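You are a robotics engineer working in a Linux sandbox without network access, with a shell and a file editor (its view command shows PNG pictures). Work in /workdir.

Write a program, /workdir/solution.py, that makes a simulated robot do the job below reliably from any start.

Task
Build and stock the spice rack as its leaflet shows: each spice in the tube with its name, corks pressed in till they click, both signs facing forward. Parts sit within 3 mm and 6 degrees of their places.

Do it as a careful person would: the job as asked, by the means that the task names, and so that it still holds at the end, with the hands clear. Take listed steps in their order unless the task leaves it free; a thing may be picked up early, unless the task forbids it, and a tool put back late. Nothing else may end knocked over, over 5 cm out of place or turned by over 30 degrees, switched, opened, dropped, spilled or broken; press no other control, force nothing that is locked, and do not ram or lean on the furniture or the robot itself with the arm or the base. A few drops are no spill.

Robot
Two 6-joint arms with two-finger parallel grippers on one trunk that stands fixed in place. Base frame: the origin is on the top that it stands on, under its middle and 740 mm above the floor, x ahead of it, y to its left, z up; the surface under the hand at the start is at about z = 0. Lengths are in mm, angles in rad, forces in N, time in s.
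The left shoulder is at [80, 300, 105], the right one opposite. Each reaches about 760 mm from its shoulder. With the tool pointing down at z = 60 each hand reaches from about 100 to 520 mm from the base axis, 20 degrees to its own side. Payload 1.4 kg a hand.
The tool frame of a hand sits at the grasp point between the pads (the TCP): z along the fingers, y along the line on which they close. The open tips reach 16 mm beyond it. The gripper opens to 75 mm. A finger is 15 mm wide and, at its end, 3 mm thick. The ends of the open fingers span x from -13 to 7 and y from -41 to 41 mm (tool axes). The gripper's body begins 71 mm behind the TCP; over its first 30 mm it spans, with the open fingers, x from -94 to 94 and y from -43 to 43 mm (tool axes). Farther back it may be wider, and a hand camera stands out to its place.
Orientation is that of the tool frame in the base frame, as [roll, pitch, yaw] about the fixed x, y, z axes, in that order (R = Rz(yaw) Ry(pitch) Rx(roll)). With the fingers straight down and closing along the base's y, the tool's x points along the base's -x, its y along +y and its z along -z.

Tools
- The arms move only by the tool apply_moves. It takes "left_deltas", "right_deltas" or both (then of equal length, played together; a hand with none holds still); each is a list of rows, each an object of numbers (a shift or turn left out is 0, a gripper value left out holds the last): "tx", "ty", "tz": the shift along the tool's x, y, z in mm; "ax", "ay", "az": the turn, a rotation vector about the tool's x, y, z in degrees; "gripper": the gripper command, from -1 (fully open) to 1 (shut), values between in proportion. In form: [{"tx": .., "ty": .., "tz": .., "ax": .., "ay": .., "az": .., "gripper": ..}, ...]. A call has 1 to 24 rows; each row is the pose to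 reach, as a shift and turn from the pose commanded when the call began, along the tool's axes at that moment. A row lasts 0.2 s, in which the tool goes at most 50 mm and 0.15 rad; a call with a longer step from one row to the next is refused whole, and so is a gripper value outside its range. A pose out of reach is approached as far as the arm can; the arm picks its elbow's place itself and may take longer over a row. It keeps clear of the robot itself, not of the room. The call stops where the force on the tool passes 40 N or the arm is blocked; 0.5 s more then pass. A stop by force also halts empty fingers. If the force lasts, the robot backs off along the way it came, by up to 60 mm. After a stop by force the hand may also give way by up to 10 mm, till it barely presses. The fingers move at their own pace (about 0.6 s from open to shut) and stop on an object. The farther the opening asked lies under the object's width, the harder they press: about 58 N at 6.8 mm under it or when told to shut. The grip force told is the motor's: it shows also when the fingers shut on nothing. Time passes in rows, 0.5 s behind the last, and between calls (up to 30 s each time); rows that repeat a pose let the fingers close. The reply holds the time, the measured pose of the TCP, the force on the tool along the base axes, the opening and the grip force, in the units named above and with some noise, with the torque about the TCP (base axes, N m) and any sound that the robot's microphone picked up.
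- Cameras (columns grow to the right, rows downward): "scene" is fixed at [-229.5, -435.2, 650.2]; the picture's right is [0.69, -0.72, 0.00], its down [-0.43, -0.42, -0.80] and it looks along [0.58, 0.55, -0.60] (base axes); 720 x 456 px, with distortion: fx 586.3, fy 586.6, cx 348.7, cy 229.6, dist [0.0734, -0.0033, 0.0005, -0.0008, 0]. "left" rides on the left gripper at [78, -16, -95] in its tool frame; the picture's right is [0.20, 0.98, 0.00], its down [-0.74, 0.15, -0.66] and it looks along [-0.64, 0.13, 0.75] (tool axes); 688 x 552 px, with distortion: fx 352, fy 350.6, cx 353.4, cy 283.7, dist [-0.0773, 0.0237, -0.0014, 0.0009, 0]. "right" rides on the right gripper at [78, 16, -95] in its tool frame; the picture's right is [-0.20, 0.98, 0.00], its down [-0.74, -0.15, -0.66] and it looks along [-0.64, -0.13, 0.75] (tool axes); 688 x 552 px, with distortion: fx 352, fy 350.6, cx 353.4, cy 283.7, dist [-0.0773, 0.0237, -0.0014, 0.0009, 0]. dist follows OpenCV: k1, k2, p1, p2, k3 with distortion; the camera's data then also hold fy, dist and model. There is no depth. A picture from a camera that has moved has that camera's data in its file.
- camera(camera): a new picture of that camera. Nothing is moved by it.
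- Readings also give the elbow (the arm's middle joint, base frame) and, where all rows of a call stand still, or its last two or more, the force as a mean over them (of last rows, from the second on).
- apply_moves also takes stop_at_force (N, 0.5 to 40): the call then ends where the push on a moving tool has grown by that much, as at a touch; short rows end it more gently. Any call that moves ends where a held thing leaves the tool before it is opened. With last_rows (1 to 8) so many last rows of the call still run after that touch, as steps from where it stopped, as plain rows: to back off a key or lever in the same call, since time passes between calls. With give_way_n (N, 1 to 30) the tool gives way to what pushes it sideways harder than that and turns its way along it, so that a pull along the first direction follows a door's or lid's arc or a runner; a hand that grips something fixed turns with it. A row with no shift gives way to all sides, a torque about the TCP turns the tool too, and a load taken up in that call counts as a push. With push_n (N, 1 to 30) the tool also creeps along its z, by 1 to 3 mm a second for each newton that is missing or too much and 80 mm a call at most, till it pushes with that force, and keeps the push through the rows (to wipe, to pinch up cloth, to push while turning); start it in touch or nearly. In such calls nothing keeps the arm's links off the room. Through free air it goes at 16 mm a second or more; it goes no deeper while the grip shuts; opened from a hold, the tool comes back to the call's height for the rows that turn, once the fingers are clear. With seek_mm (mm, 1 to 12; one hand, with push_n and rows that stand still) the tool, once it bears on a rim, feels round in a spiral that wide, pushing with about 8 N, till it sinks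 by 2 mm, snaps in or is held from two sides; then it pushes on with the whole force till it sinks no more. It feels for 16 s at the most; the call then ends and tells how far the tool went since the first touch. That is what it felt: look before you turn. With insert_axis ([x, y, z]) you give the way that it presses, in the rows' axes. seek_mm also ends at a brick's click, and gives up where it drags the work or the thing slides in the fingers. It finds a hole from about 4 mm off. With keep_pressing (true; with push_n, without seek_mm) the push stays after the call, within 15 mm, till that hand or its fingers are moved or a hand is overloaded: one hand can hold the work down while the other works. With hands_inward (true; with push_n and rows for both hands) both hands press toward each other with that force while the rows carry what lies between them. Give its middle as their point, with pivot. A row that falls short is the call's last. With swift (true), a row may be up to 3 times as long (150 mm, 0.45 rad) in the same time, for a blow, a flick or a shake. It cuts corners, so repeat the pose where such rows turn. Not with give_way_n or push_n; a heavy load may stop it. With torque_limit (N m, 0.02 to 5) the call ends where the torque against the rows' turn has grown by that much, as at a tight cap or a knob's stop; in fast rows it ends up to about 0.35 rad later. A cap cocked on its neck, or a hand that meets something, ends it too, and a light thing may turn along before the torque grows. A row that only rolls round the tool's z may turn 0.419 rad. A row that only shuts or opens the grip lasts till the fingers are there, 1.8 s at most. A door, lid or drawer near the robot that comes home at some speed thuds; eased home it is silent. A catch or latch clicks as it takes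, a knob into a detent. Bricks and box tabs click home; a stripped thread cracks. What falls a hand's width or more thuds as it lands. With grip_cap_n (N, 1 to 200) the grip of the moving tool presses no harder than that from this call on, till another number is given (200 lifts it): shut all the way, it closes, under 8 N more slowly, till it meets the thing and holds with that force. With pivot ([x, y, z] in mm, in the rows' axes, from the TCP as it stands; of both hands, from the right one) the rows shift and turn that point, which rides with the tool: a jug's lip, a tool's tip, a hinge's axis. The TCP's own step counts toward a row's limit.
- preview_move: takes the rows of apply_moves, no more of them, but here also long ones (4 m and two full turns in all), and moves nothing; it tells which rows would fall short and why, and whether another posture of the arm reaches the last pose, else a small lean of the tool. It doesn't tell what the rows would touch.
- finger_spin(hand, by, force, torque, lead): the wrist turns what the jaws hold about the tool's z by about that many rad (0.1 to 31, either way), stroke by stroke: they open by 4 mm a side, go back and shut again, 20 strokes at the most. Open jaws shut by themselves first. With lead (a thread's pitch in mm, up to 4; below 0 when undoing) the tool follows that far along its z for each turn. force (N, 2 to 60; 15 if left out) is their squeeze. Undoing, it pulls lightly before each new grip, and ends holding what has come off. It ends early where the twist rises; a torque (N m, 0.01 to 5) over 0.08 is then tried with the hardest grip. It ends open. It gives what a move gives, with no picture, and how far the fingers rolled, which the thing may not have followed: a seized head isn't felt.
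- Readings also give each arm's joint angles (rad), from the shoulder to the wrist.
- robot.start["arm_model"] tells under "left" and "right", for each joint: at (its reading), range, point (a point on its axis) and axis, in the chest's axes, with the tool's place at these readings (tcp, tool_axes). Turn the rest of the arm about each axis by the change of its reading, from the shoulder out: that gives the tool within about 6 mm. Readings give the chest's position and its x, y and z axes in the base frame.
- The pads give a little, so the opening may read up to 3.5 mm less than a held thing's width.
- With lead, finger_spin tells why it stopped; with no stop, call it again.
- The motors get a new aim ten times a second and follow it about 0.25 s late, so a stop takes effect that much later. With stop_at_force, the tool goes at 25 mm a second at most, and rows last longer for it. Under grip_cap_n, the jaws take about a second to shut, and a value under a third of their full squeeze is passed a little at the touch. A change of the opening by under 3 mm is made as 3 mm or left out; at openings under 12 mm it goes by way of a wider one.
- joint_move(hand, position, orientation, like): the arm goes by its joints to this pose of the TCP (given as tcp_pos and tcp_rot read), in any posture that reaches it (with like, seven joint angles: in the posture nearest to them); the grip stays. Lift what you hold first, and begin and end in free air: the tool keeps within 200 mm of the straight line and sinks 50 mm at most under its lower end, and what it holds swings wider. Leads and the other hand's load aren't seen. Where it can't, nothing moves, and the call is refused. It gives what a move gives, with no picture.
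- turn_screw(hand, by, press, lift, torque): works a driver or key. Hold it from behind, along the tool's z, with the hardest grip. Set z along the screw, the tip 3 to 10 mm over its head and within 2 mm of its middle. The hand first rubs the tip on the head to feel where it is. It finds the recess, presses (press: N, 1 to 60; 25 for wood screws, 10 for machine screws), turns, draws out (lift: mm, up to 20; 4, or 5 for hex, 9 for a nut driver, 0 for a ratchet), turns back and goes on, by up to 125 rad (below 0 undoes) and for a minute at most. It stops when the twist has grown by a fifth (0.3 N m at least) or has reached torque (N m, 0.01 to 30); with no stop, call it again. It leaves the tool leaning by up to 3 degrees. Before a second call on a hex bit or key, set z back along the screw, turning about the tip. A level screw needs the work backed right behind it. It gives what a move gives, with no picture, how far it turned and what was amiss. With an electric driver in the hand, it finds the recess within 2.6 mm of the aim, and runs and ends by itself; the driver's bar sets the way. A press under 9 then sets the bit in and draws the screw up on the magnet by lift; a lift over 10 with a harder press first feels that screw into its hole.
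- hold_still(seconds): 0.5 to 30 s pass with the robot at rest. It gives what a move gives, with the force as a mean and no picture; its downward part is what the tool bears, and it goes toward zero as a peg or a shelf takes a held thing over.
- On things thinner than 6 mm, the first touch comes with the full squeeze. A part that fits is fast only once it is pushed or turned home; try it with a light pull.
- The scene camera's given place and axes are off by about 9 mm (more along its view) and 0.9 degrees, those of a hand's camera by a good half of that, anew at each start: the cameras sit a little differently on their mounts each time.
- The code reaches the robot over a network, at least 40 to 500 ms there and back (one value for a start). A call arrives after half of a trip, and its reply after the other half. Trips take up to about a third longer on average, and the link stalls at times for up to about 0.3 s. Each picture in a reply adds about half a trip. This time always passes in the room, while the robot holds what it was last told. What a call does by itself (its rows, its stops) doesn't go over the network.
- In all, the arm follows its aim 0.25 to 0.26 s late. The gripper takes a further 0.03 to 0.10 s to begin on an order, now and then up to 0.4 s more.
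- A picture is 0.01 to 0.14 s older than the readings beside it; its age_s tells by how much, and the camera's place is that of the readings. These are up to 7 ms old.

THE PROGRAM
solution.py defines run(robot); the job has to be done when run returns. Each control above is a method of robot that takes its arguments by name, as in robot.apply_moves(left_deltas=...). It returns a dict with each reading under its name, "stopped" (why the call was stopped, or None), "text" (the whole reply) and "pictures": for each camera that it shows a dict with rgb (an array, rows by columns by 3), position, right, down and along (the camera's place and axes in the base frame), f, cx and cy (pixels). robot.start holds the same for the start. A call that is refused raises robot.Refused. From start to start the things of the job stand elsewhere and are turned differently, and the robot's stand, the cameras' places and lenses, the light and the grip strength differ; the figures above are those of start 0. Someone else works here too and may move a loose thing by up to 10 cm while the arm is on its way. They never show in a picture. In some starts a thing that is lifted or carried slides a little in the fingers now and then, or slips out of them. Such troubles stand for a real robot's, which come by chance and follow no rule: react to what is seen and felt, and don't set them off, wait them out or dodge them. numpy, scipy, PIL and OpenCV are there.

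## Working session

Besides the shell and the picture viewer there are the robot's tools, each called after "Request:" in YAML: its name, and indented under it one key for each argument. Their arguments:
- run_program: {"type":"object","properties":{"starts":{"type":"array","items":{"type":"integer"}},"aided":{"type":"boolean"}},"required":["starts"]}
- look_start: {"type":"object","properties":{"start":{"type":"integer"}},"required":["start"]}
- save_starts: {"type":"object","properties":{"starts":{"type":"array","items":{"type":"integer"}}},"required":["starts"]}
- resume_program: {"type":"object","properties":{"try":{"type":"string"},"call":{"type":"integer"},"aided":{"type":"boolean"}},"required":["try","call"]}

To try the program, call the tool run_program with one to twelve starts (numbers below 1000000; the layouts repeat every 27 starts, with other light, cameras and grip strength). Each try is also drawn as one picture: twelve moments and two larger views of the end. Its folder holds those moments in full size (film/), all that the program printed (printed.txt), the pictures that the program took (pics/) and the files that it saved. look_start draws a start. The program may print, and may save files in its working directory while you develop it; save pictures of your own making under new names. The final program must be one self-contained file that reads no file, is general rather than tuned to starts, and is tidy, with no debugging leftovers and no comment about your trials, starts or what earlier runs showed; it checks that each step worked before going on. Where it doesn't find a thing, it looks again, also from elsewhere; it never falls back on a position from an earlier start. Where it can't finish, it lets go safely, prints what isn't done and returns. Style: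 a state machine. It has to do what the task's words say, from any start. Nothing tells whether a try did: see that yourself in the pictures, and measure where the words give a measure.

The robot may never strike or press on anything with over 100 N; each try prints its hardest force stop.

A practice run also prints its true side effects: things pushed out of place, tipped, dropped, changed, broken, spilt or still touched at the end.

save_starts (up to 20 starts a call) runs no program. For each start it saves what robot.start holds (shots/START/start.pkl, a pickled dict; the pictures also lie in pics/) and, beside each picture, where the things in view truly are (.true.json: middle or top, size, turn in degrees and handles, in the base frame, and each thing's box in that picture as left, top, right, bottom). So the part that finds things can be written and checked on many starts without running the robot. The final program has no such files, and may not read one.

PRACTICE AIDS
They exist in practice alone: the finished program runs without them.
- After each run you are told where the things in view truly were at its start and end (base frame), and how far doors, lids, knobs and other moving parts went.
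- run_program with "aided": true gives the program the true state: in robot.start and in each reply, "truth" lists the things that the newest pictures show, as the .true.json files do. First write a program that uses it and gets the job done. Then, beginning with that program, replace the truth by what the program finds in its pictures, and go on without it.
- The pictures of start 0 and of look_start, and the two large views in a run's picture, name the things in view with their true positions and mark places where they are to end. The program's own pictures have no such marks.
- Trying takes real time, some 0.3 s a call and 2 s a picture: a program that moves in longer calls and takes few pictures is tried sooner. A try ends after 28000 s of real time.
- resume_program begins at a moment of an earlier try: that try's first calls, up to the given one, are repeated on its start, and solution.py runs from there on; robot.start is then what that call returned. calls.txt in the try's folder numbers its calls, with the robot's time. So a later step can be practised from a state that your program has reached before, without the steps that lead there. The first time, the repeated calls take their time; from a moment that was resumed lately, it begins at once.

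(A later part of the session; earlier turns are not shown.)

```bash
cd /workdir && cat lib/90_job.py
```

```text
# ---------------------------------------------------------------------------------------------
# The job
# ---------------------------------------------------------------------------------------------

SURVEY_POSES = {
    "left": ((85, 280, 200, 20, -90, 35), (80, 260, 200, 15, 10, 20), (45, 330, 210, 15, 80, 15), (25, 240, 200, 15, 0, 0),
             (45, 220, 240, 30, -100, 10), (10, 310, 240, 25, -110, 25), (-5, 300, 210, 15, -40, 15),
             (-5, 200, 210, 18, 20, -15), (-30, 220, 200, 15, -20, 0), (-25, 320, 210, 25, -110, 35),
             (-45, 240, 220, 25, -110, 15), (-55, 260, 200, 15, -10, 10), (-40, 340, 200, 20, 40, -15),
             (-65, 170, 240, 35, 110, 0)),
    "right": ((-5, 240, 200, 15, -90, -5), (5, 300, 210, 15, -30, 15), (10, 210, 200, 15, 20, -15), (35, 220, 200, 15, -10, 0),
              (30, 230, 220, 30, 90, -25), (40, 330, 220, 25, 110, -35), (60, 270, 220, 35, 110, -35),
              (55, 260, 200, 15, 10, -10), (45, 340, 200, 20, -40, 15), (65, 170, 240, 35, -110, 0))}
SEARCH_RADII = (90, 160, 300, 600)
PECKS = np.array([(0, 0), (-1, 0), (1, 0), (-2, 0), (2, 0), (0, 1), (0, -1), (-1, 1), (1, -1), (-1, -1), (1, 1),
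                  (-3, 0), (3, 0), (0, 2), (0, -2)])
GRIP_SPREADS = ((2.5, 0.6, 1.2, 0.5, 0.7, 0.5), (5, 0.6, 5, 0.5, 7, 0.5), (12, 0.6, 12, 0.5, 20, 0.5))
IN_PLACE = 2.8
MOST_TRIES = 9
MOST_TROUBLES = 40


class State(Enum):
    WAKE = auto()
    SURVEY = auto()
    SEARCH = auto()
    CHOOSE = auto()
    REACH = auto()
    GRASP = auto()
    REPLAN = auto()
    CARRY = auto()
    AIM = auto()
    INSERT = auto()
    WITHDRAW = auto()
    PRESS = auto()
    BALANCE = auto()
    SET_DOWN = auto()
    REGRIP = auto()
    RELEASE = auto()
    CHECK = auto()
    INSPECT = auto()
    RECOVER = auto()
    GIVE_UP = auto()
    DONE = auto()


class Job:
    """The state machine. Each state is the method of its name, which returns the next state.

    One arm works at a time, while the other is parked. It moves part along legs; hold is the hold that it is
    making for or has, and way_back the pose to which it can draw back in a straight line. A part that is
    only put aside is to end far from the points away_from.
    """

    def __init__(self, robot):
        self.arms = [Arm(robot, hand) for hand in SIDE]
        self.bench = Bench()
        self.stage = State.WAKE
        self.part = self.wanted = self.hold = self.way_back = self.away_from = None
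        self.legs = []
        self.carrying = False
        self.pecks = 0
        self.tries = Counter()
        self.searches = Counter()

    def run(self):
        state, troubles = State.WAKE, 0
        while state is not State.DONE:
            try:
                state = getattr(self, state.name.lower())()
            except Exception as trouble:
                print(f"{state.name}: {trouble}")
                troubles += 1 if self.stage is State.CHOOSE else MOST_TROUBLES / 4
                state = State.RECOVER if troubles < MOST_TROUBLES else State.GIVE_UP

    # Getting about

    def load(self):
        return apply(inv(self.hold.grip.tool), self.part.shape.cloud) if self.carrying else None

    def way_to(self, q):
        arm, bench = self.arm, self.bench
        return route(arm, q, bench.obstacles(), self.load()) or route(arm, q, bench.things(), self.load())

    def travel(self, q, way=None):
        arm = self.arm
        way = way or self.way_to(q)
        if way is None:
            arm.shunned.append(q)
            raise Trouble(f"the {arm.hand} arm has no free way")
        self.way_back = None
        if not arm.anchored:
            arm.anchor()
        arm.follow(way)
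        if np.abs(arm.q - q).max() > 6 * DEG:
            arm.barred.append(q)
            arm.anchor()
            raise Trouble(f"the {arm.hand} arm fell short")

    def use(self, arm):
        if arm is not self.arm:
            self.travel(parking(self.arm.hand))
            self.arm = arm

    def look_over(self, points, weights, count):
        """New pictures from wherever the points can be seen best."""
        arms = [self.arm] if self.carrying else self.arms
        chosen = choose_lookouts(arms, points, weights, self.bench.obstacles(), count, self.load())
        pictures = []
        for arm, q in sorted(chosen, key=lambda option: option[0] is not self.arm):
            self.use(arm)
            if way := self.way_to(q):
                self.travel(q, way)
                pictures.append(arm.picture())
        return pictures

    def look_at(self, parts, count):
        points = np.vstack([apply(part.T, part.shape.edges[::8, :3]) for part in parts])
        return self.look_over(points, np.ones(len(points)), count)

    # Finding out where things are

    def wake(self):
        """Lifts the hands off the table, and finds how their cameras sit."""
        for arm in self.arms:
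            if arm.T[2, 3] < 200:
                arm.rise()
            arm.anchor()
            for swing in (25, 0, 45):
                arm.follow([inverse(arm.hand, polar_pose(arm.hand, swing * SIDE[arm.hand], 250, 300, 65))])
                if arm.find_camera() > 0.6:
                    break
            arm.follow([parking(arm.hand)])
        self.stage = State.SURVEY
        return State.SURVEY

    def survey(self):
        pictures = []
        for arm in self.arms:
            for numbers in SURVEY_POSES[arm.hand]:
                arm.follow([inverse(arm.hand, polar_pose(arm.hand, *numbers))])
                pictures.append(arm.picture())
            arm.follow([parking(arm.hand)])
        self.bench = Bench()
        self.bench.learn(pictures)
        self.stage = State.CHOOSE
        return State.CHOOSE

    def search(self):
        """Looks for a part, first near where it was last known to be, and each time farther afield."""
        bench, part, self.wanted = self.bench, self.wanted, None
        rounds, turn_in_round = divmod(self.searches[part], len(SEARCH_RADII))
        radius = SEARCH_RADII[turn_in_round]
        self.searches[part] += 1
        if part.last_place is None:
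            weights = bench.unseen * np.exp(-(norm(TABLE_POINTS - bench.centre()) / 350) ** 2)
        else:
            weights = np.exp(-(norm((TABLE_POINTS - part.last_place)[:, :2]) / radius) ** 2)
        pictures = self.look_over(TABLE_POINTS, weights, 6)
        bench.look_for(part, pictures, radius, rounds > 0)
        print(f"{part.name}: {'not found' if part.T is None else 'found'}")
        if part.put_in and (part.kind.drop and turn_in_round if part.T is None else bench.is_seated(part)):
            part.fitted, part.T = True, bench.seat(part)
        return State.REPLAN if self.carrying else State.CHOOSE

    # Deciding what to do next

    def choose(self):
        bench = self.bench
        if bench.base.T is not None and bench.faces_forward():
            bench.base.fitted = True
        waiting = [part for part in bench.parts if not part.fitted]
        if not waiting:
            return State.INSPECT
        due = [part for part in waiting if part.step == waiting[0].step]
        for part in waiting:
            if part.T is None and self.searches[part] < len(SEARCH_RADII) * (2 if part in due else 1):
                self.wanted = part
                return State.SEARCH
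        due = [part for part in due if part.T is not None and self.tries[part] < MOST_TRIES]
        for part in sorted(due, key=lambda part: self.tries[part]):
            if self.begin(part):
                return State.REACH
        for part in due:
            self.tries[part] += 1
            if (other := self.blocker(part)) and self.begin(other, bench.ends(part)):
                return State.REACH
        for part in due:
            if part is not bench.base:
                bench.miss(part)
        return State.CHOOSE if due else State.GIVE_UP

    def begin(self, part, away_from=None):
        """Plans a part's trip. Returns whether there is one."""
        self.part, self.away_from, self.legs = part, away_from, self.plan(part, away_from)
        self.tries[part] += bool(self.legs)
        return bool(self.legs)

    def plan(self, part, away_from=None, without=()):
        """The legs that take a part to its seat, or else to the table away from some points; or None."""
        bench = self.bench
        for things in (bench.obstacles(part, *without), bench.things(part, *without)):
            for _ in range(5):
                start = InHand(self.hold) if self.carrying else bench.site(part, part.T, things)
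                if away_from is None:
                    legs = plan_trip(self.arms, part, start, bench.seat_site(part, things), things)
                else:
                    legs = plan_aside(self.arms, part, start, things, away_from)
                if legs is None:
                    break
                if all(hold.allowed() for leg in legs for hold in (leg.pick, leg.place) if hold.cost):
                    return legs
        return None

    def blocker(self, part):
        """A loose part that keeps this one from being taken or from being put in; or None."""
        loose = [other for other in self.bench.parts[1:]
                 if other is not part and other.T is not None and other.kind.rests and not other.fitted]
        loose.sort(key=lambda other: other.shape.distance(apply(inv(other.T), self.bench.ends(part))).min())
        return next((other for n, other in enumerate(loose[:5]) if self.plan(part, without=loose[:n + 1])), None)

    def replan(self):
        """Plans the rest of the trip for the part as it is held now."""
        self.tries[self.part] += 1
        if self.tries[self.part] > MOST_TRIES:
            return State.GIVE_UP
        self.legs = self.plan(self.part, self.away_from) or self.legs
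        self.legs[0].place.grip = self.hold.grip
        return State.CARRY

    def off_plan(self):
        """Whether the part has slid in the fingers, or its place has moved, by more than the plan allows for."""
        planned = self.legs[0].place
        slip = untwist(inv(planned.grip.tool) @ self.hold.grip.tool)
        return norm(slip[:3]) > 6 or norm(slip[3:]) > 4 * DEG or norm((planned.T - self.hold.T)[:2, 3]) > 10

    # Picking a part up

    def reach(self):
        """Brings the open hand near the part, and looks whether it is still there."""
        hold = self.hold = self.legs[0].pick
        self.use(hold.arm)
        self.arm.open_to(hold.grip.opening)
        self.travel(self.arm.angles(hold.outside()))
        self.aim_at_part((2.5, 5, 12))
        return State.GRASP

    def aim_at_part(self, reaches):
        """Moves the aim to where the part is. If it has been missed there before and found again, the fingers decide."""
        bench, part, hold = self.bench, self.part, self.hold
        T = bench.spot(self.arm.picture(), part, hold.T, reaches)
        if T is not None:
            moved = farthest_shift(part.shape, T, hold.T)
            part.T = hold.T = T
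            if moved > 10:
                raise Trouble(f"the {part.name} has been moved")
        elif not bench.misses_at(hold.T):
            bench.miss(part)
            raise Trouble(f"the {part.name} isn't where it was")

    def grasp(self):
        """Puts the fingers round the part, and has a last look from there."""
        arm, hold = self.arm, self.hold
        self.way_back = hold.outside()
        arm.slide(hold.outside())
        arm.slide(shifted(hold.tool(), 3 * unit(hold.back)))
        arm.settle(hold.tool(), tolerance=1.0)
        self.aim_at_part((1.5, 4))
        arm.settle(hold.tool(), tolerance=1.0)
        return self.take()

    def take(self):
        """Shuts the fingers on the part and lifts it out."""
        arm, hold, part = self.arm, self.hold, self.part
        arm.shut(part.kind.squeeze)
        if not hold.grip.fits(arm.gap):
            self.bench.miss(part)
            raise Trouble(f"the fingers missed the {part.name}")
        hold.grip = hold.grip.as_taken(inv(hold.T) @ arm.T)
        part.lose()
        self.carrying, self.way_back, self.searches[part] = True, hold.tool(hold.rise), 0
        arm.slide(hold.tool(hold.rise), 0.15)
        self.look_at_grip()
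        return State.CARRY

    def look_at_grip(self):
        """Makes sure that the part is in the hand, and finds how it sits there. Returns the picture."""
        arm, hold, part = self.arm, self.hold, self.part
        if not hold.grip.holds(arm.gap):
            raise Trouble(f"the {part.name} has left the fingers")
        picture = arm.picture()
        T, fit = locate_widely(picture, part.shape, hold.part_pose(), GRIP_SPREADS, self.bench.things(), arm.T, (4, 2))
        if fit.support > 0.3:
            hold.grip = replace(hold.grip, tool=inv(T) @ arm.T)
        return picture

    # Putting it in its place

    def carry(self):
        self.hold = replace(self.legs[0].place, grip=self.hold.grip)
        if self.off_plan():
            return State.REPLAN
        self.travel(self.arm.angles(self.hold.tool(self.hold.rise)))
        self.pecks, self.arm.heard, self.part.put_in = 0, "", False
        return State.AIM if len(self.legs) == 1 and self.away_from is None and self.part.host else State.SET_DOWN

    def aim_at_seat(self):
        """Looks at the held part and at the rack together, and moves the aim to where the seat is."""
        bench, hold, part = self.bench, self.hold, self.part
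        picture = self.look_at_grip()
        load = Thing(part.name, part.shape, hold.part_pose())
        if not bench.locate_rack(picture, hold.T[:3, 3], [load]) and not self.searches[bench.base]:
            self.wanted, bench.base.last_place = bench.base, bench.base.middle()
            raise Trouble("the rack isn't where it was")
        seat = min(part.kind.alike(bench.seat(part)), key=lambda T: norm(T[:3, :3] - hold.T[:3, :3]).sum())
        hold.T = shifted(seat, part.kind.drop * Z)
        if part.host.shape is TUBE:
            hold.T = shifted(hold.T, bench.tube_sway(picture, part.host, [load]))

    def aim(self):
        """Hovers the part over its seat. A sign is canted, so that one corner has to find the slot first."""
        arm, hold, kind = self.arm, self.hold, self.part.kind
        self.way_back = hold.tool(hold.rise)
        if self.pecks >= len(PECKS):
            arm.shunned.append(arm.angles(hold.tool()))
            raise Trouble(f"the {self.part.name} doesn't go in")
        hold.cant = max(kind.cant, -kind.cant, key=lambda cant: joint_room(arm.angles(replace(hold, cant=cant).tool())))
        for _ in range(2):
            self.aim_at_seat()
            if self.off_plan():
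                self.bench.fix_rack()
                return State.REPLAN
            hold.nudge = self.peck()
            arm.settle(hold.tool(kind.entry - kind.drop + (6 if kind.cant else 3)), hold.foot())
        return State.INSERT

    def peck(self):
        """How far beside the seat to aim, after meeting its rim: across a slot, else mostly along the line of sight."""
        hold, (first, second) = self.hold, PECKS[self.pecks]
        if hold.cant:
            return np.array([second - math.copysign(2, hold.cant), 0.9 * first, 0])
        ahead = unit((hold.T[:3, 3] - self.arm.calibration.camera(self.arm.q)[:3, 3]) * [1, 1, 0])
        return 1.3 * (first * ahead + second * np.cross(Z, ahead)) @ hold.T[:3, :3]

    def sink(self, height, step=10):
        """Lowers the held part, never more than a step beyond where it has got to. Returns whether it got nearly that low."""
        while True:
            aim = max(height, self.hold.height() - step)
            self.arm.ease(self.hold.tool(aim), 16)
            if self.hold.height() > aim + 4.5 or aim == height:
                return self.hold.height() < height + 5

    def insert(self):
        hold, kind = self.hold, self.part.kind
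        rim = kind.entry - kind.drop
        if hold.cant:
            self.sink(rim - 2)
            hold.nudge[0] = math.copysign(1.5, hold.cant)
            self.arm.ease(hold.tool(rim - 2))
            hold.nudge[0], hold.cant = math.copysign(0.5, hold.cant), 0.0
        went_in = self.sink(rim - 6) and hold.height() < rim - 2.5 and self.sink(0 if kind.drop else -2)
        return State.PRESS if went_in or self.clicked() else State.WITHDRAW

    def withdraw(self):
        self.pecks += 1
        self.arm.slide(self.hold.tool(self.hold.rise), 0.1)
        return State.AIM

    def clicked(self):
        return "snap" in self.arm.heard or "click" in self.arm.heard

    def press(self):
        """Pushes the part home, a cork till it clicks, and takes the load off again."""
        arm, hold, part = self.arm, self.hold, self.part
        for force in part.kind.pushes * (3 if part.shape is CORK else 1):
            if not self.clicked():
                with contextlib.suppress(Stopped):
                    arm.ease(arm.T, 10, 0.6, -force * Z, hold.foot())
        if part.kind.pushes:
            arm.ease(arm.T, 8, 0.6)
        if not self.clicked():
            self.aim_at_seat()
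            if hold.height() > 4:
                return State.WITHDRAW
        part.put_in = True
        return State.BALANCE if part.shape is HEADER else State.RELEASE

    def balance(self):
        """Leaves the tall sign leaning just a little on the front wall of its slot, with its foot against that wall."""
        arm, hold = self.arm, self.hold
        standing, lean = pose(hold.T[:3, :3], hold.part_pose()[:3, 3]), 0.6 * DEG
        for attempts_left in range(4, -1, -1):
            arm.ease(standing @ pose(rot_x(lean), (0, -2, 1)) @ hold.grip.tool, 8, 0.9)
            arm.open_to(hold.grip.width + 2 * RELEASE_PLAY)
            arm.wait()
            picture = arm.picture()
            self.bench.locate_rack(picture, hold.T[:3, 3], [Thing("sign", HEADER, standing)])
            tipped = self.bench.lean(picture, self.part, standing)
            if abs(tipped) < 1.4 * DEG or not attempts_left:
                break
            lean += 0.6 * DEG if tipped < 0 else -0.35 * DEG
            arm.shut(self.part.kind.squeeze)
            hold.grip = hold.grip.as_taken(inv(standing) @ arm.T)
        hold.T, hold.nudge = hold.part_pose(), ORIGIN
        return State.RELEASE

    def set_down(self):
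        """Puts the part on the table, feeling for it."""
        arm, hold = self.arm, self.hold
        self.way_back = hold.tool(hold.rise)
        self.look_at_grip()
        if self.off_plan():
            return State.REPLAN
        arm.settle(hold.tool(7), hold.foot(), 1.0)
        self.sink(-15, 6)
        arm.ease(arm.T, 8, 0.6)
        height = hold.height()
        if height > 7:
            arm.shunned.append(arm.angles(hold.tool()))
            raise Trouble(f"something is under the {self.part.name}")
        for other in (hold, *(leg.pick for leg in self.legs[1:2])):
            other.T = shifted(other.T, height * Z)
        return State.REGRIP if self.legs[1:] and not self.part.kind.rests else State.RELEASE

    def regrip(self):
        """Takes another hold of a sign that stands on the table, between loosened fingers."""
        arm, new = self.arm, self.legs[1].pick
        way = regrip_way(self.hold, new, self.bench.things())
        if way is None:
            raise Trouble(f"the fingers can't get round the {self.part.name}")
        self.hold, self.legs = new, self.legs[1:]
        arm.open_to(LOOSE_GAP)
        arm.follow(way, 0.2)
        arm.settle(new.tool(), tolerance=1.0)
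        self.part.T = new.T
        return self.take()

    def release(self):
        arm, hold, part = self.arm, self.hold, self.part
        arm.open_to(min(OPEN, hold.grip.width + 2 * RELEASE_PLAY))
        self.carrying, part.T, self.way_back = False, hold.T, hold.outside()
        part.fitted = part.put_in
        arm.slide(hold.outside(), 0.15)
        self.legs = self.legs[1:]
        return State.REACH if self.legs else State.CHECK

    # Checking the work

    def check(self):
        """Looks whether the part is in its seat: from where the hand is, and if in doubt from elsewhere."""
        bench, part = self.bench, self.part
        for arm in self.arms:
            arm.shunned.clear()
        self.searches[bench.base] = 0
        if part is bench.base:
            part.lose()
        if not part.fitted:
            return State.CHOOSE
        bench.fix_rack()
        pictures = [self.arm.picture()]
        verdicts = bench.judge([part], pictures)
        if part not in verdicts or verdicts[part].miss > IN_PLACE:
            verdicts = bench.judge([part], pictures + self.look_at([part], 2))
        self.review(verdicts)
        print(f"{part.name}: in place")
        return State.CHOOSE

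    def review(self, verdicts):
        """Takes back a part that isn't in its place, unless the corks have gone in since."""
        bench = self.bench
        for part, verdict in verdicts.items():
            buried = part.step < 6 and any(cork.fitted for cork in bench.step(6))
            if verdict.miss > IN_PLACE and self.tries[part] < 4 and not buried:
                self.tries[part] += 1
                part.fitted, part.T = False, bench.base.T @ verdict.on_base
                if verdict.miss == math.inf:
                    part.lose()
                raise Trouble(f"the {part.name} isn't in its place")

    def inspect(self):
        """Looks the finished rack over, and takes the hand away."""
        bench = self.bench
        verdicts = bench.judge(bench.parts[1:], self.look_at(bench.parts, 3))
        self.review(verdicts)
        self.travel(parking(self.arm.hand))
        doubtful = [part.name for part, verdict in verdicts.items() if verdict.miss > IN_PLACE]
        print("The spice rack is built and stocked." + (f" Not seen in place: {', '.join(doubtful)}." if doubtful else ""))
        return State.DONE

    # When things go wrong

    def recover(self):
        """Notes whether the hand still has its part, and lets it get clear."""
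        arm, part = self.arm, self.part
        if self.carrying:
            arm.shut(part.kind.squeeze)
            if not self.hold.grip.holds(arm.gap):
                self.carrying, part.T, part.last_place = False, None, self.hold.part_pose()[:3, 3]
                self.way_back = None if self.way_back is None else shifted(arm.T, self.hold.back)
        if self.way_back is not None:
            way_back, self.way_back = self.way_back, None
            if not self.carrying:
                arm.open_to(self.hold.grip.opening)
            arm.slide(way_back, 0.15)
        if not arm.anchored:
            arm.anchor()
        return State.SEARCH if self.wanted else State.REPLAN if self.carrying else self.stage

    def put_away(self):
        self.away_from, self.legs = (), self.plan(self.part, ())
        if self.legs and self.carry() is State.SET_DOWN and self.set_down() is State.RELEASE:
            self.release()

    def let_go(self):
        """Lowers the held part till it touches something, and opens the fingers."""
        if self.carrying:
            self.hold = Hold(self.arm, self.hold.grip, self.hold.part_pose(), 1.0)
            with contextlib.suppress(Trouble):
                self.sink(-300, 8)
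            self.arm.open_to(min(OPEN, self.hold.grip.width + 2 * RELEASE_PLAY))
            self.carrying = False
            self.arm.slide(self.arm.T @ pose(None, -40 * Z))

    def give_up(self):
        steps = (self.put_away, self.let_go) if self.carrying else ()
        for step in (*steps, lambda: self.travel(parking(self.arm.hand))):
                step()
        print("Not done: " + (", ".join(part.name for part in self.bench.parts if not part.fitted) or "the last look"))
        return State.DONE


def run(robot):
    Job(robot).run()
```

```bash
cd /workdir && cat lib/75_bench.py && cat lib/70_arm.py
```

```text
# ---------------------------------------------------------------------------------------------
# The bench and what is on it
# ---------------------------------------------------------------------------------------------

TABLE_LOW, TABLE_HIGH = (-20, -480), (680, 800)
TABLE_POINTS = grid(*(np.arange(a + 15, b, 25) for a, b in zip(TABLE_LOW, TABLE_HIGH)), [15])
LABEL = grid(np.arange(-18, 19, 6), [-46.5], [6, 8, 14, 16])
HALF_TURN = pose(rot_z(math.pi))
RACK_SPREADS = ((2.5, 2.5, 1.5, 0.3, 0.3, 0.4), (7, 7, 2, 0.3, 0.3, 2))


def assembly(placed):
    """One shape out of several, each given with its place."""
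    solids = [Solid(s.centre + at, s.half, s.round) for shape, at in placed for s in shape.solids]
    return Shape(solids, [shape.edges + np.r_[at, 0, 0, 0] for shape, at in placed])


def farthest_shift(shape, A, B):
    return norm(apply(A, shape.cloud) - apply(B, shape.cloud)).max()


@dataclass
class Verdict:
    miss: float
    on_base: np.ndarray


class Bench:
    """What is known about the things on the table. The pose of a thing that hasn't been found is None.

    An arm sees the rack a little differently from each posture. The poses of the rack's parts follow the
    latest look, while rack is the level pose of the base that every look starts from.
    """

    def __init__(self):
        self.parts = kit()
        self.base, self.rail = self.step(1) + self.step(3)
        self.stands = stands()
        self.scenery = list(fixtures())
        self.clutter = []
        self.rack = None
        self.unseen = np.ones(len(TABLE_POINTS))
        self.empty_places = []

    def step(self, number):
        return [part for part in self.parts if part.step == number]

    def things(self, *but):
        return [thing for thing in (*self.parts, *self.stands, *self.scenery) if thing.T is not None and thing not in but]

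    def obstacles(self, *but):
        return self.things(*but) + self.clutter

    def seat(self, part):
        return self.base.T @ part.seat

    def is_seated(self, part):
        return norm((part.T - self.seat(part))[:3, 3]) < 3

    def ends(self, part):
        """Where a part is, and where it has to go."""
        return np.array([part.middle(), apply(self.rack @ part.seat, part.shape.middle)])

    def centre(self):
        """The middle of the work."""
        return np.mean([300 * X] + [part.middle() for part in self.parts if part.T is not None], 0)

    def over_seat(self, part, point):
        return bool(part.host and part.host.fitted) and point is not None and norm((point - self.seat(part)[:3, 3])[:2]) < 20

    def frame(self):
        """The wooden parts of the rack, as far as it is built."""
        return [part for part in self.parts if part is self.base or part.fitted and part.step <= 3]

    def outline(self, holder):
        """The shape by which the rack or a stand is known."""
        if holder is self.base:
            return assembly([(part.shape, part.seat[:3, 3]) for part in self.frame()])
        flat = [(part.shape, at) for step, places in holder.places.items() for part, at in zip(self.step(step), places)
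                if not (part.fitted or part.shape.round)]
        return assembly([(holder.shape, ORIGIN), *flat])

    def contents(self, holder):
        """The parts that are in the rack or in a stand."""
        if holder is self.base:
            return [part for part in self.parts[1:] if part.fitted]
        return [part for part in self.parts if part.T is not None and holder.T is not None
                and holder.shape.distance(apply(inv(holder.T), part.T[:3, 3])) < 0]

    def move(self, holder, T):
        """Takes it that the rack or a stand is at a pose, with all that is in it."""
        for part in self.contents(holder):
            part.T = T @ (part.seat if part.fitted else inv(holder.T) @ part.T)
        holder.T = T

    def fix_rack(self):
        """Lets later looks start from where the rack was seen last."""
        T = self.base.T
        self.rack = pose(rot_z(math.atan2(T[1, 0], T[0, 0])), T[:3, 3] * [1, 1, 0])
        self.move(self.base, self.rack)

    # Finding things anywhere

    def learn(self, pictures):
        """Calibrates the arms from pictures of the whole table, and finds what stands on it."""
        bundle = Bundle(pictures)
        bundle.solve((30, 20, 10, 6, 3, 2, 1, 0.7))
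        bundle.mark_table()
        bundle.solve((3, 1.5, 0.7))
        overview = Overview(pictures, TABLE_LOW, TABLE_HIGH)
        self.find_holders(overview, 0.3)
        self.find(self.rail, overview, 0.3)
        flat = [thing for thing in (self.base, self.rail, *self.stands) if thing.T is not None]
        bundle.solve((3, 3, 2, 2, 1.5, 1, 1, 0.7, 0.7, 0.7), flat)
        overview = Overview(pictures, TABLE_LOW, TABLE_HIGH)
        self.find_holders(overview)
        for step in (7.5, 2, 7, 5):
            self.find(self.step(step)[0], overview)
        self.scenery += find_leaflets(bundle.points[bundle.sure()], self.things())
        for step in (3, 4, 6):
            self.find(self.step(step)[0], overview)
        self.map_clutter(overview)
        self.note_seen(pictures)

    def look_for(self, part, pictures, radius, keen):
        """Looks for a part within a radius of where it was. A keen look asks less of a likeness."""
        overview = Overview(pictures, TABLE_LOW, TABLE_HIGH)
        self.note_seen(pictures)
        self.find_holders(overview, 0.3 if keen else 0.4)
        if part.last_place is not None and part is not self.base:
            low, high = (part.last_place[:2] + side * (radius + 60 + part.shape.radius) for side in (-1, 1))
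            overview = Overview(pictures, np.maximum(low, TABLE_LOW), np.minimum(high, TABLE_HIGH))
        if part is not self.base:
            self.find(part, overview, 0.35 if keen else 0.45)

    def note_seen(self, pictures):
        for picture in pictures:
            self.unseen *= 1 - 0.5 * view_worth(picture, TABLE_POINTS, self.obstacles())
        for thing in self.things():
            self.unseen[thing.shape.distance(apply(inv(thing.T), TABLE_POINTS)) < 10] = 0

    def find_holders(self, overview, least=0.4):
        """Finds the rack and the stands. One that has been seen before can't have gone far."""
        for holder in (self.base, *self.stands):
            shape, others = self.outline(holder), self.things(holder, *self.contents(holder))
            needed = least
            if holder.T is not None:
                there = examine(overview.pictures, shape, holder.T, others)
                if there.support > 0.5:
                    self.move(holder, there.T)
                if there.support > 0.5 or not there.in_view:
                    continue
                needed = max(least, there.support + 0.1)
            found = overview.matches(from_above(shape, STANDING), 2 if holder is self.base else 1, 3, others)
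            seen = [(score, examine(overview.pictures, shape, T, others, rise=1.5)) for score, T in found
                    if holder.T is None or norm(T[:3, 3] - holder.T[:3, 3]) < 200]
            seen = [(score * sighting.support, sighting.T) for score, sighting in seen if sighting.support > needed]
            if seen:
                T = max(seen, key=lambda pair: pair[0])[1]
                self.move(holder, self.turned_right(T, overview.pictures) if holder is self.base else T)
        if self.base.T is not None:
            self.fix_rack()

    def turned_right(self, T, pictures):
        """Of the two like poses of the base, the one that has the labels in front. The middle label is blue."""
        if self.base.fitted:
            return max(T, T @ HALF_TURN, key=lambda T: T[:3, 0] @ self.rack[:3, 0])
        near = min(T, T @ HALF_TURN, key=lambda T: apply(T, LABEL)[:, 0].mean())
        blue = [tint_at(pictures, BASE, near, self.things(self.base), LABEL + x * X)[1] for x in (0, SOCKET_X[0])]
        return near if blue[0] - blue[1] > 0.35 else near @ HALF_TURN

    def faces_forward(self):
        return self.base.T[0, 1] > 0

    def find(self, part, overview, least=0.45):
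        """Looks for a part, and for the lost ones of its step: in the stands, in its seat, then on the table."""
        lost = [other for other in self.step(part.step) if other.T is None]
        kinds, others = list(dict.fromkeys(other.kind for other in lost)), self.things()

        def likely(kind, places, *reaches):
            seen = (examine(overview.pictures, kind.shape, T, others, *reaches) for T in places)
            return [s for s in seen if s.support > least and self.misses_at(s.T) < 2
                    and min(norm(s.tint - other.tint) for other in lost) < kind.tint_play]

        places = [stand.T @ pose(None, at) for stand in self.stands if stand.T is not None for at in stand.places.get(part.step, ())]
        places = [T for T in places if all(norm((T - other.T)[:3, 3]) > 10 for other in others)]
        seen = [s for kind in kinds for s in likely(kind, places, 1.5)]
        if part in lost and self.over_seat(part, part.last_place) and not part.kind.drop:
            seen += [s for s in likely(part.kind, [self.seat(part)], 1.5, 4) if s.support > 0.55]
        for kind in kinds if len(distinct(seen)) < len(lost) or part.kind is TUBE_KIND else ():
            for rest in kind.rests if part.last_place is not None else kind.rests[:1]:
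                turns = 999 if kind.shape.round and stands_upright(rest) else 2 if kind.reversible or kind.turns == 2 else 1
                seen += likely(kind, [T @ rest for _, T in overview.matches(from_above(kind.shape, rest), turns, 12, others)])
        self.assign(lost, distinct(seen)[:len(lost)])

    def miss(self, part):
        """Notes that a part isn't where it was taken to be."""
        self.empty_places.append(part.T[:3, 3])
        part.lose()

    def misses_at(self, T):
        return sum(norm(T[:3, 3] - place) < 15 for place in self.empty_places)

    def assign(self, parts, sightings):
        """Gives each sighting to the part whose tint it has."""
        choices = itertools.permutations(parts, len(sightings))
        best = min(choices, key=lambda chosen: sum(norm(part.tint - seen.tint) ** 2 for part, seen in zip(chosen, sightings)))
        for part, seen in zip(best, sightings):
            part.T = seen.T

    def map_clutter(self, overview):
        heights = overview.heights()
        for thing in self.things():
            level = heights if thing.name == "leaflet" else np.minimum(heights, thing.middle()[2])
            margin = 45 if thing.name == "arm foot" else 20
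            heights[thing.shape.distance(apply(inv(thing.T), np.dstack([overview.xy, level]))) < margin] = 0
        patches, _ = ndimage.label(heights)
        heights[np.bincount(patches.ravel())[patches] < 45] = 0
        self.clutter = [Thing("clutter", Clutter(overview.low, heights), np.eye(4))]

    # Looking closely

    def spot(self, picture, part, T, reaches):
        """The pose of a part that should be within about the reaches of T, or None if it isn't."""
        turning = 0 if part.shape.round and stands_upright(T) else 1 / part.shape.radius / DEG
        spreads = [(reach, reach, min(reach, 2.5), 0.5, 0.5, reach * turning) for reach in reaches]
        found, fit = locate_widely(picture, part.shape, T, spreads, self.things(part), pose(None, apply(T, part.shape.middle)))
        return T if fit.count < 25 else found if fit.support > 0.4 and abs(found[2, 3] - T[2, 3]) < 10 else None

    def locate_rack(self, picture, near, others=()):
        """Fits the rack, most closely around a point. Returns False if the picture shows that it is gone."""
        self.move(self.base, self.rack)
        T, fit = locate_widely(picture, self.outline(self.base), self.rack, RACK_SPREADS,
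                               [*self.things(*self.frame()), *others], pose(None, near))
        if fit.support > 0.4:
            self.move(self.base, T)
        return fit.support > 0.4 or fit.count < 60

    def tube_sway(self, picture, tube, others):
        """How far the mouth of a tube in the rack is off its place."""
        spread = np.array([0.5, 0.5, 0.2, 0.8 * DEG, 0.8 * DEG, 0])
        T, fit = locate([picture], TUBE, tube.T, spread, [*self.things(tube), *others], (4, 2))
        return (apply(T, TUBE.height * Z) - apply(tube.T, TUBE.height * Z)) * [1, 1, 0] * (fit.support > 0.3)

    def lean(self, picture, sign, T):
        """How far a sign that stands in its slot at about that pose leans from upright."""
        T, _ = locate_widely(picture, sign.shape, T, [(1, 0.5, 0.7, 2, 0.4, 0.5)], self.things(sign), T, (10, 6, 3))
        return untwist(inv(self.seat(sign)) @ T)[3]

    def judge(self, parts, pictures):
        """For each fitted part that the pictures show: how far it is off its seat at best, and its pose on the base."""
        verdicts = {}
        for picture in pictures:
            self.locate_rack(picture, np.mean([part.middle() for part in parts], 0))
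            for part in parts:
                loose = bool(part.kind.drop)
                spread = (3, 3, 1.5, 3, 3, 0) if loose else (1, 1, 2.5, 2.5, 1.5, 0)
                T, fit = locate_widely(picture, part.shape, part.T, [spread], self.things(part), part.T)
                miss = 0.0 if loose else norm(apply(T, part.shape.middle) - part.middle())
                if fit.count >= (15 if loose else 35):
                    verdict = Verdict(miss if fit.support > (0.25 if loose else 0.5) else math.inf, inv(self.base.T) @ T)
                    verdicts[part] = min(verdict, verdicts.get(part, verdict), key=lambda verdict: verdict.miss)
        return verdicts

    def site(self, part, T, things, rise=None):
        """The site of a part at a pose. The fingers may come close to the tube that it goes into."""
        if self.over_seat(part, T[:3, 3]) and part.host.shape is TUBE:
            things = [thing for thing in things if thing is not part.host]
        return Site(part, T, things, rise)

    def seat_site(self, part, things):
        """Where a part has to go. For the base that is where it lay, but turned to face forward."""
        kind = part.kind
        if part is self.base:
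            return Site(part, max(self.rack, self.rack @ HALF_TURN, key=lambda T: T[0, 1]), things, 20)
        return self.site(part, shifted(self.seat(part), kind.drop * Z), things, kind.entry - kind.drop + HOVER)

# ---------------------------------------------------------------------------------------------
# An arm
# ---------------------------------------------------------------------------------------------

MOST_ROWS = 24
SHAKE = np.array([0.6, 1, -1, 0.7, -0.7, 0.6]) * DEG


class Trouble(Exception):
    """A step didn't work."""


class Stopped(Trouble):
    """The robot ended a move early."""


def floats(values):
    return [float(v) for v in values]


def drawn_back(T, out, up, back, lean):
    """A tool pose that is higher, farther back from the direction out and leaning more (in degrees)."""
    return pose(turn(np.cross(out, Z) * lean * DEG) @ T[:3, :3], T[:3, 3] + up * Z - back * out)


class Arm:
    """Moves an arm to true poses. q holds its joint readings and aim the joint angles that it was last told.

    barred lists the joint angles that it can't take, and shunned those at which the present part gave trouble.
    """

    def __init__(self, robot, hand):
        self.robot, self.hand = robot, hand
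        self.heard = ""
        self.note(robot.start)
        self.aim = self.q
        self.bias = np.zeros(6)
        self.anchored = False
        self.barred, self.shunned = [], []
        self.calibration = Calibration(hand, np.eye(4))
        self.last_picture = None

    def note(self, reply):
        R = Rotation.from_euler("xyz", reply[f"{self.hand}_tcp_rot"]).as_matrix()
        self.q = inverse(self.hand, pose(R, reply[f"{self.hand}_tcp_pos"]))
        self.gap = reply[f"{self.hand}_finger_gap"]
        self.heard += str(reply.get("heard", ""))
        return reply

    def flange(self, q):
        return links(self.hand, q)[-1]

    @property
    def T(self):
        return self.calibration.tool(self.q)

    def angles(self, T):
        q = self.calibration.angles(T)
        if q is None:
            raise Trouble(f"a pose is out of the {self.hand} arm's reach")
        return q

    def anchor(self):
        """Tells the arm to stay where it is, so that its command is known exactly."""
        T, aim = self.flange(self.q), self.q
        side = -SIDE[self.hand]
        like = np.insert(self.q * [side, 1, 1, 1, side, side] + [0, 0, 0, 0, math.pi / 2, 0], 2, 0)
        with contextlib.suppress(self.robot.Refused):
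            reply = self.note(self.robot.joint_move(hand=self.hand, position=floats(T[:3, 3]), like=floats(like),
                                                    orientation=floats(Rotation.from_matrix(T[:3, :3]).as_euler("xyz"))))
            self.aim, self.anchored = aim, not reply["stopped"]

    def rows(self, aims):
        back = inv(self.flange(self.aim))
        steps = (untwist(back @ self.flange(q)) / [1, 1, 1, DEG, DEG, DEG] for q in aims)
        return [dict(zip(("tx", "ty", "tz", "ax", "ay", "az"), floats(step))) for step in steps]

    def can_reach(self, q):
        """Asks whether the arm may go to these joint angles, and bars them if not."""
        rows = self.rows(np.linspace(self.aim, q, 7)[1:])
        refused = "no clear posture" in self.robot.preview_move(**{f"{self.hand}_deltas": rows})["text"]
        if refused:
            self.barred.append(q)
        return not refused

    def play(self, aims, grip=None, **options):
        """Plays one row for each set of joint angles."""
        aims = np.clip(aims, JOINT_LOW, JOINT_HIGH)
        for first in range(0, len(aims), MOST_ROWS):
            some = aims[first:first + MOST_ROWS]
            rows = self.rows(some)
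            if grip is not None:
                rows[0]["gripper"] = float(grip)
            reply = self.note(self.robot.apply_moves(**{f"{self.hand}_deltas": rows}, **options))
            self.aim = some[-1]
            fell_short = "short by" in reply["text"]
            if fell_short:
                self.barred.append(aims[-1])
            if fell_short or reply["stopped"]:
                self.aim, self.anchored = self.q, False
                raise Stopped(f"the {self.hand} arm didn't get through: {reply['stopped'] or 'it fell short'}")

    def follow(self, way, pace=0.8):
        """Goes through joint angles, starting and ending gently."""
        way = np.array([self.aim, *(q + self.bias for q in way)])
        fine = np.vstack([way[:1]] + [np.linspace(a, b, 9)[1:] for a, b in zip(way, way[1:])])
        steps = [untwist(inv(self.flange(a)) @ self.flange(b)) for a, b in zip(fine, fine[1:])]
        along = np.r_[0, np.cumsum([max(norm(s[:3]) / 45, norm(s[3:]) / 0.135, 1e-6) for s in steps])] / pace
        n = math.ceil(along[-1]) + 2
        speed = np.minimum(1, np.minimum(np.arange(n) + 1, n - np.arange(n)) / 3)
        marks = np.cumsum(speed) / speed.sum() * along[-1]
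        self.play(np.array([np.interp(marks, along, joint) for joint in fine.T]).T)

    def slide(self, T, pace=0.2):
        """Goes along the straight line to a pose."""
        here = self.calibration.tool(self.aim - self.bias)
        count = 2 + int(norm(T[:3, 3] - here[:3, 3]) / 15)
        self.follow([self.angles(between(here, T, (k + 1) / count)) for k in range(count)], pace)

    def ease(self, T, rows=8, shake=1.2, force=ORIGIN, point=ORIGIN):
        """Goes straight to a pose in so many rows, with a fading shake that frees the joints from their friction.

        With a force, the aims lie as far beyond the pose as makes a point on the tool press with that force.
        """
        end = self.angles(T) + self.bias + force @ jacobian(self.hand, self.q, point) / STIFFNESS
        if np.abs(end - self.aim).max() > 2.5 * DEG * rows:
            raise Trouble(f"the {self.hand} arm is too far from where it should be")
        aims = np.linspace(self.aim, end, rows + 1)[1:]
        k = np.arange(MOST_ROWS)
        self.play(aims[np.minimum(k, rows - 1)] + (shake * (-1) ** k * (1 - k / k[-1]))[:, None] * SHAKE)

    def settle(self, T, point=ORIGIN, tolerance=0.5):
        """Brings a point on the tool to where T has it, in free air, and learns the arm's bias on the way."""
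        def miss():
            return norm((apply(T, point) - apply(self.T, point)) * [1, 1, 0.5])

        for attempt in range(3):
            if miss() < tolerance and (attempt or norm(untwist(inv(T) @ self.T)[3:]) < 0.4 * DEG):
                return
            if attempt:
                self.bias = np.clip(self.bias + 0.6 * (self.aim - self.q - self.bias), -1.5 * DEG, 1.5 * DEG)
            self.ease(T)
        if miss() > 4:
            self.shunned.append(self.q)
            self.bias = np.zeros(6)
            raise Trouble(f"something is in the {self.hand} arm's way")

    def wait(self):
        self.play([self.aim] * 2)

    def open_to(self, gap):
        self.play([self.aim], grip=1 - 2 * gap / OPEN)

    def shut(self, squeeze):
        self.play([self.aim], grip=1, grip_cap_n=squeeze)
        self.wait()

    def snapshot(self):
        return self.robot.camera(camera=self.hand)["pictures"][self.hand]

    def picture(self):
        self.last_picture = Picture(self.snapshot(), self.calibration, self.gap)
        self.q = self.last_picture.q
        return self.last_picture

    def view(self, q):
        """A stand-in for the picture that the camera would take at these joint angles."""
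        self.last_picture.clear_mask()
        view = copy.copy(self.last_picture)
        view.T = self.calibration.camera(q)
        return view

    def rise(self):
        """Goes up and back from where it starts, leaning as its wrist requires."""
        T, out = self.T, rot_z(self.q[0]) @ X
        steps = ((20, 0, 1), (45, 0, 6), (70, 8, 12), (95, 25, 18), (110, 45, 22))
        self.follow([self.angles(drawn_back(T, out, *step)) for step in steps], 0.6)

    def find_camera(self):
        """Finds where the camera sits on the hand, from the fingers at several openings. Returns the fit's support."""
        shots = []
        for gap in (OPEN, OPEN / 2, OPEN / 10):
            self.open_to(gap)
            shots.append((self.snapshot(), self.gap, inv(self.flange(self.q))))
        told = twist(np.mean([untwist(back @ told_pose(data)) for data, _, back in shots], 0))
        self.calibration = Calibration(self.hand, told)
        return fit_mount(self.calibration, [Picture(data, self.calibration, gap) for data, gap, _ in shots])
```

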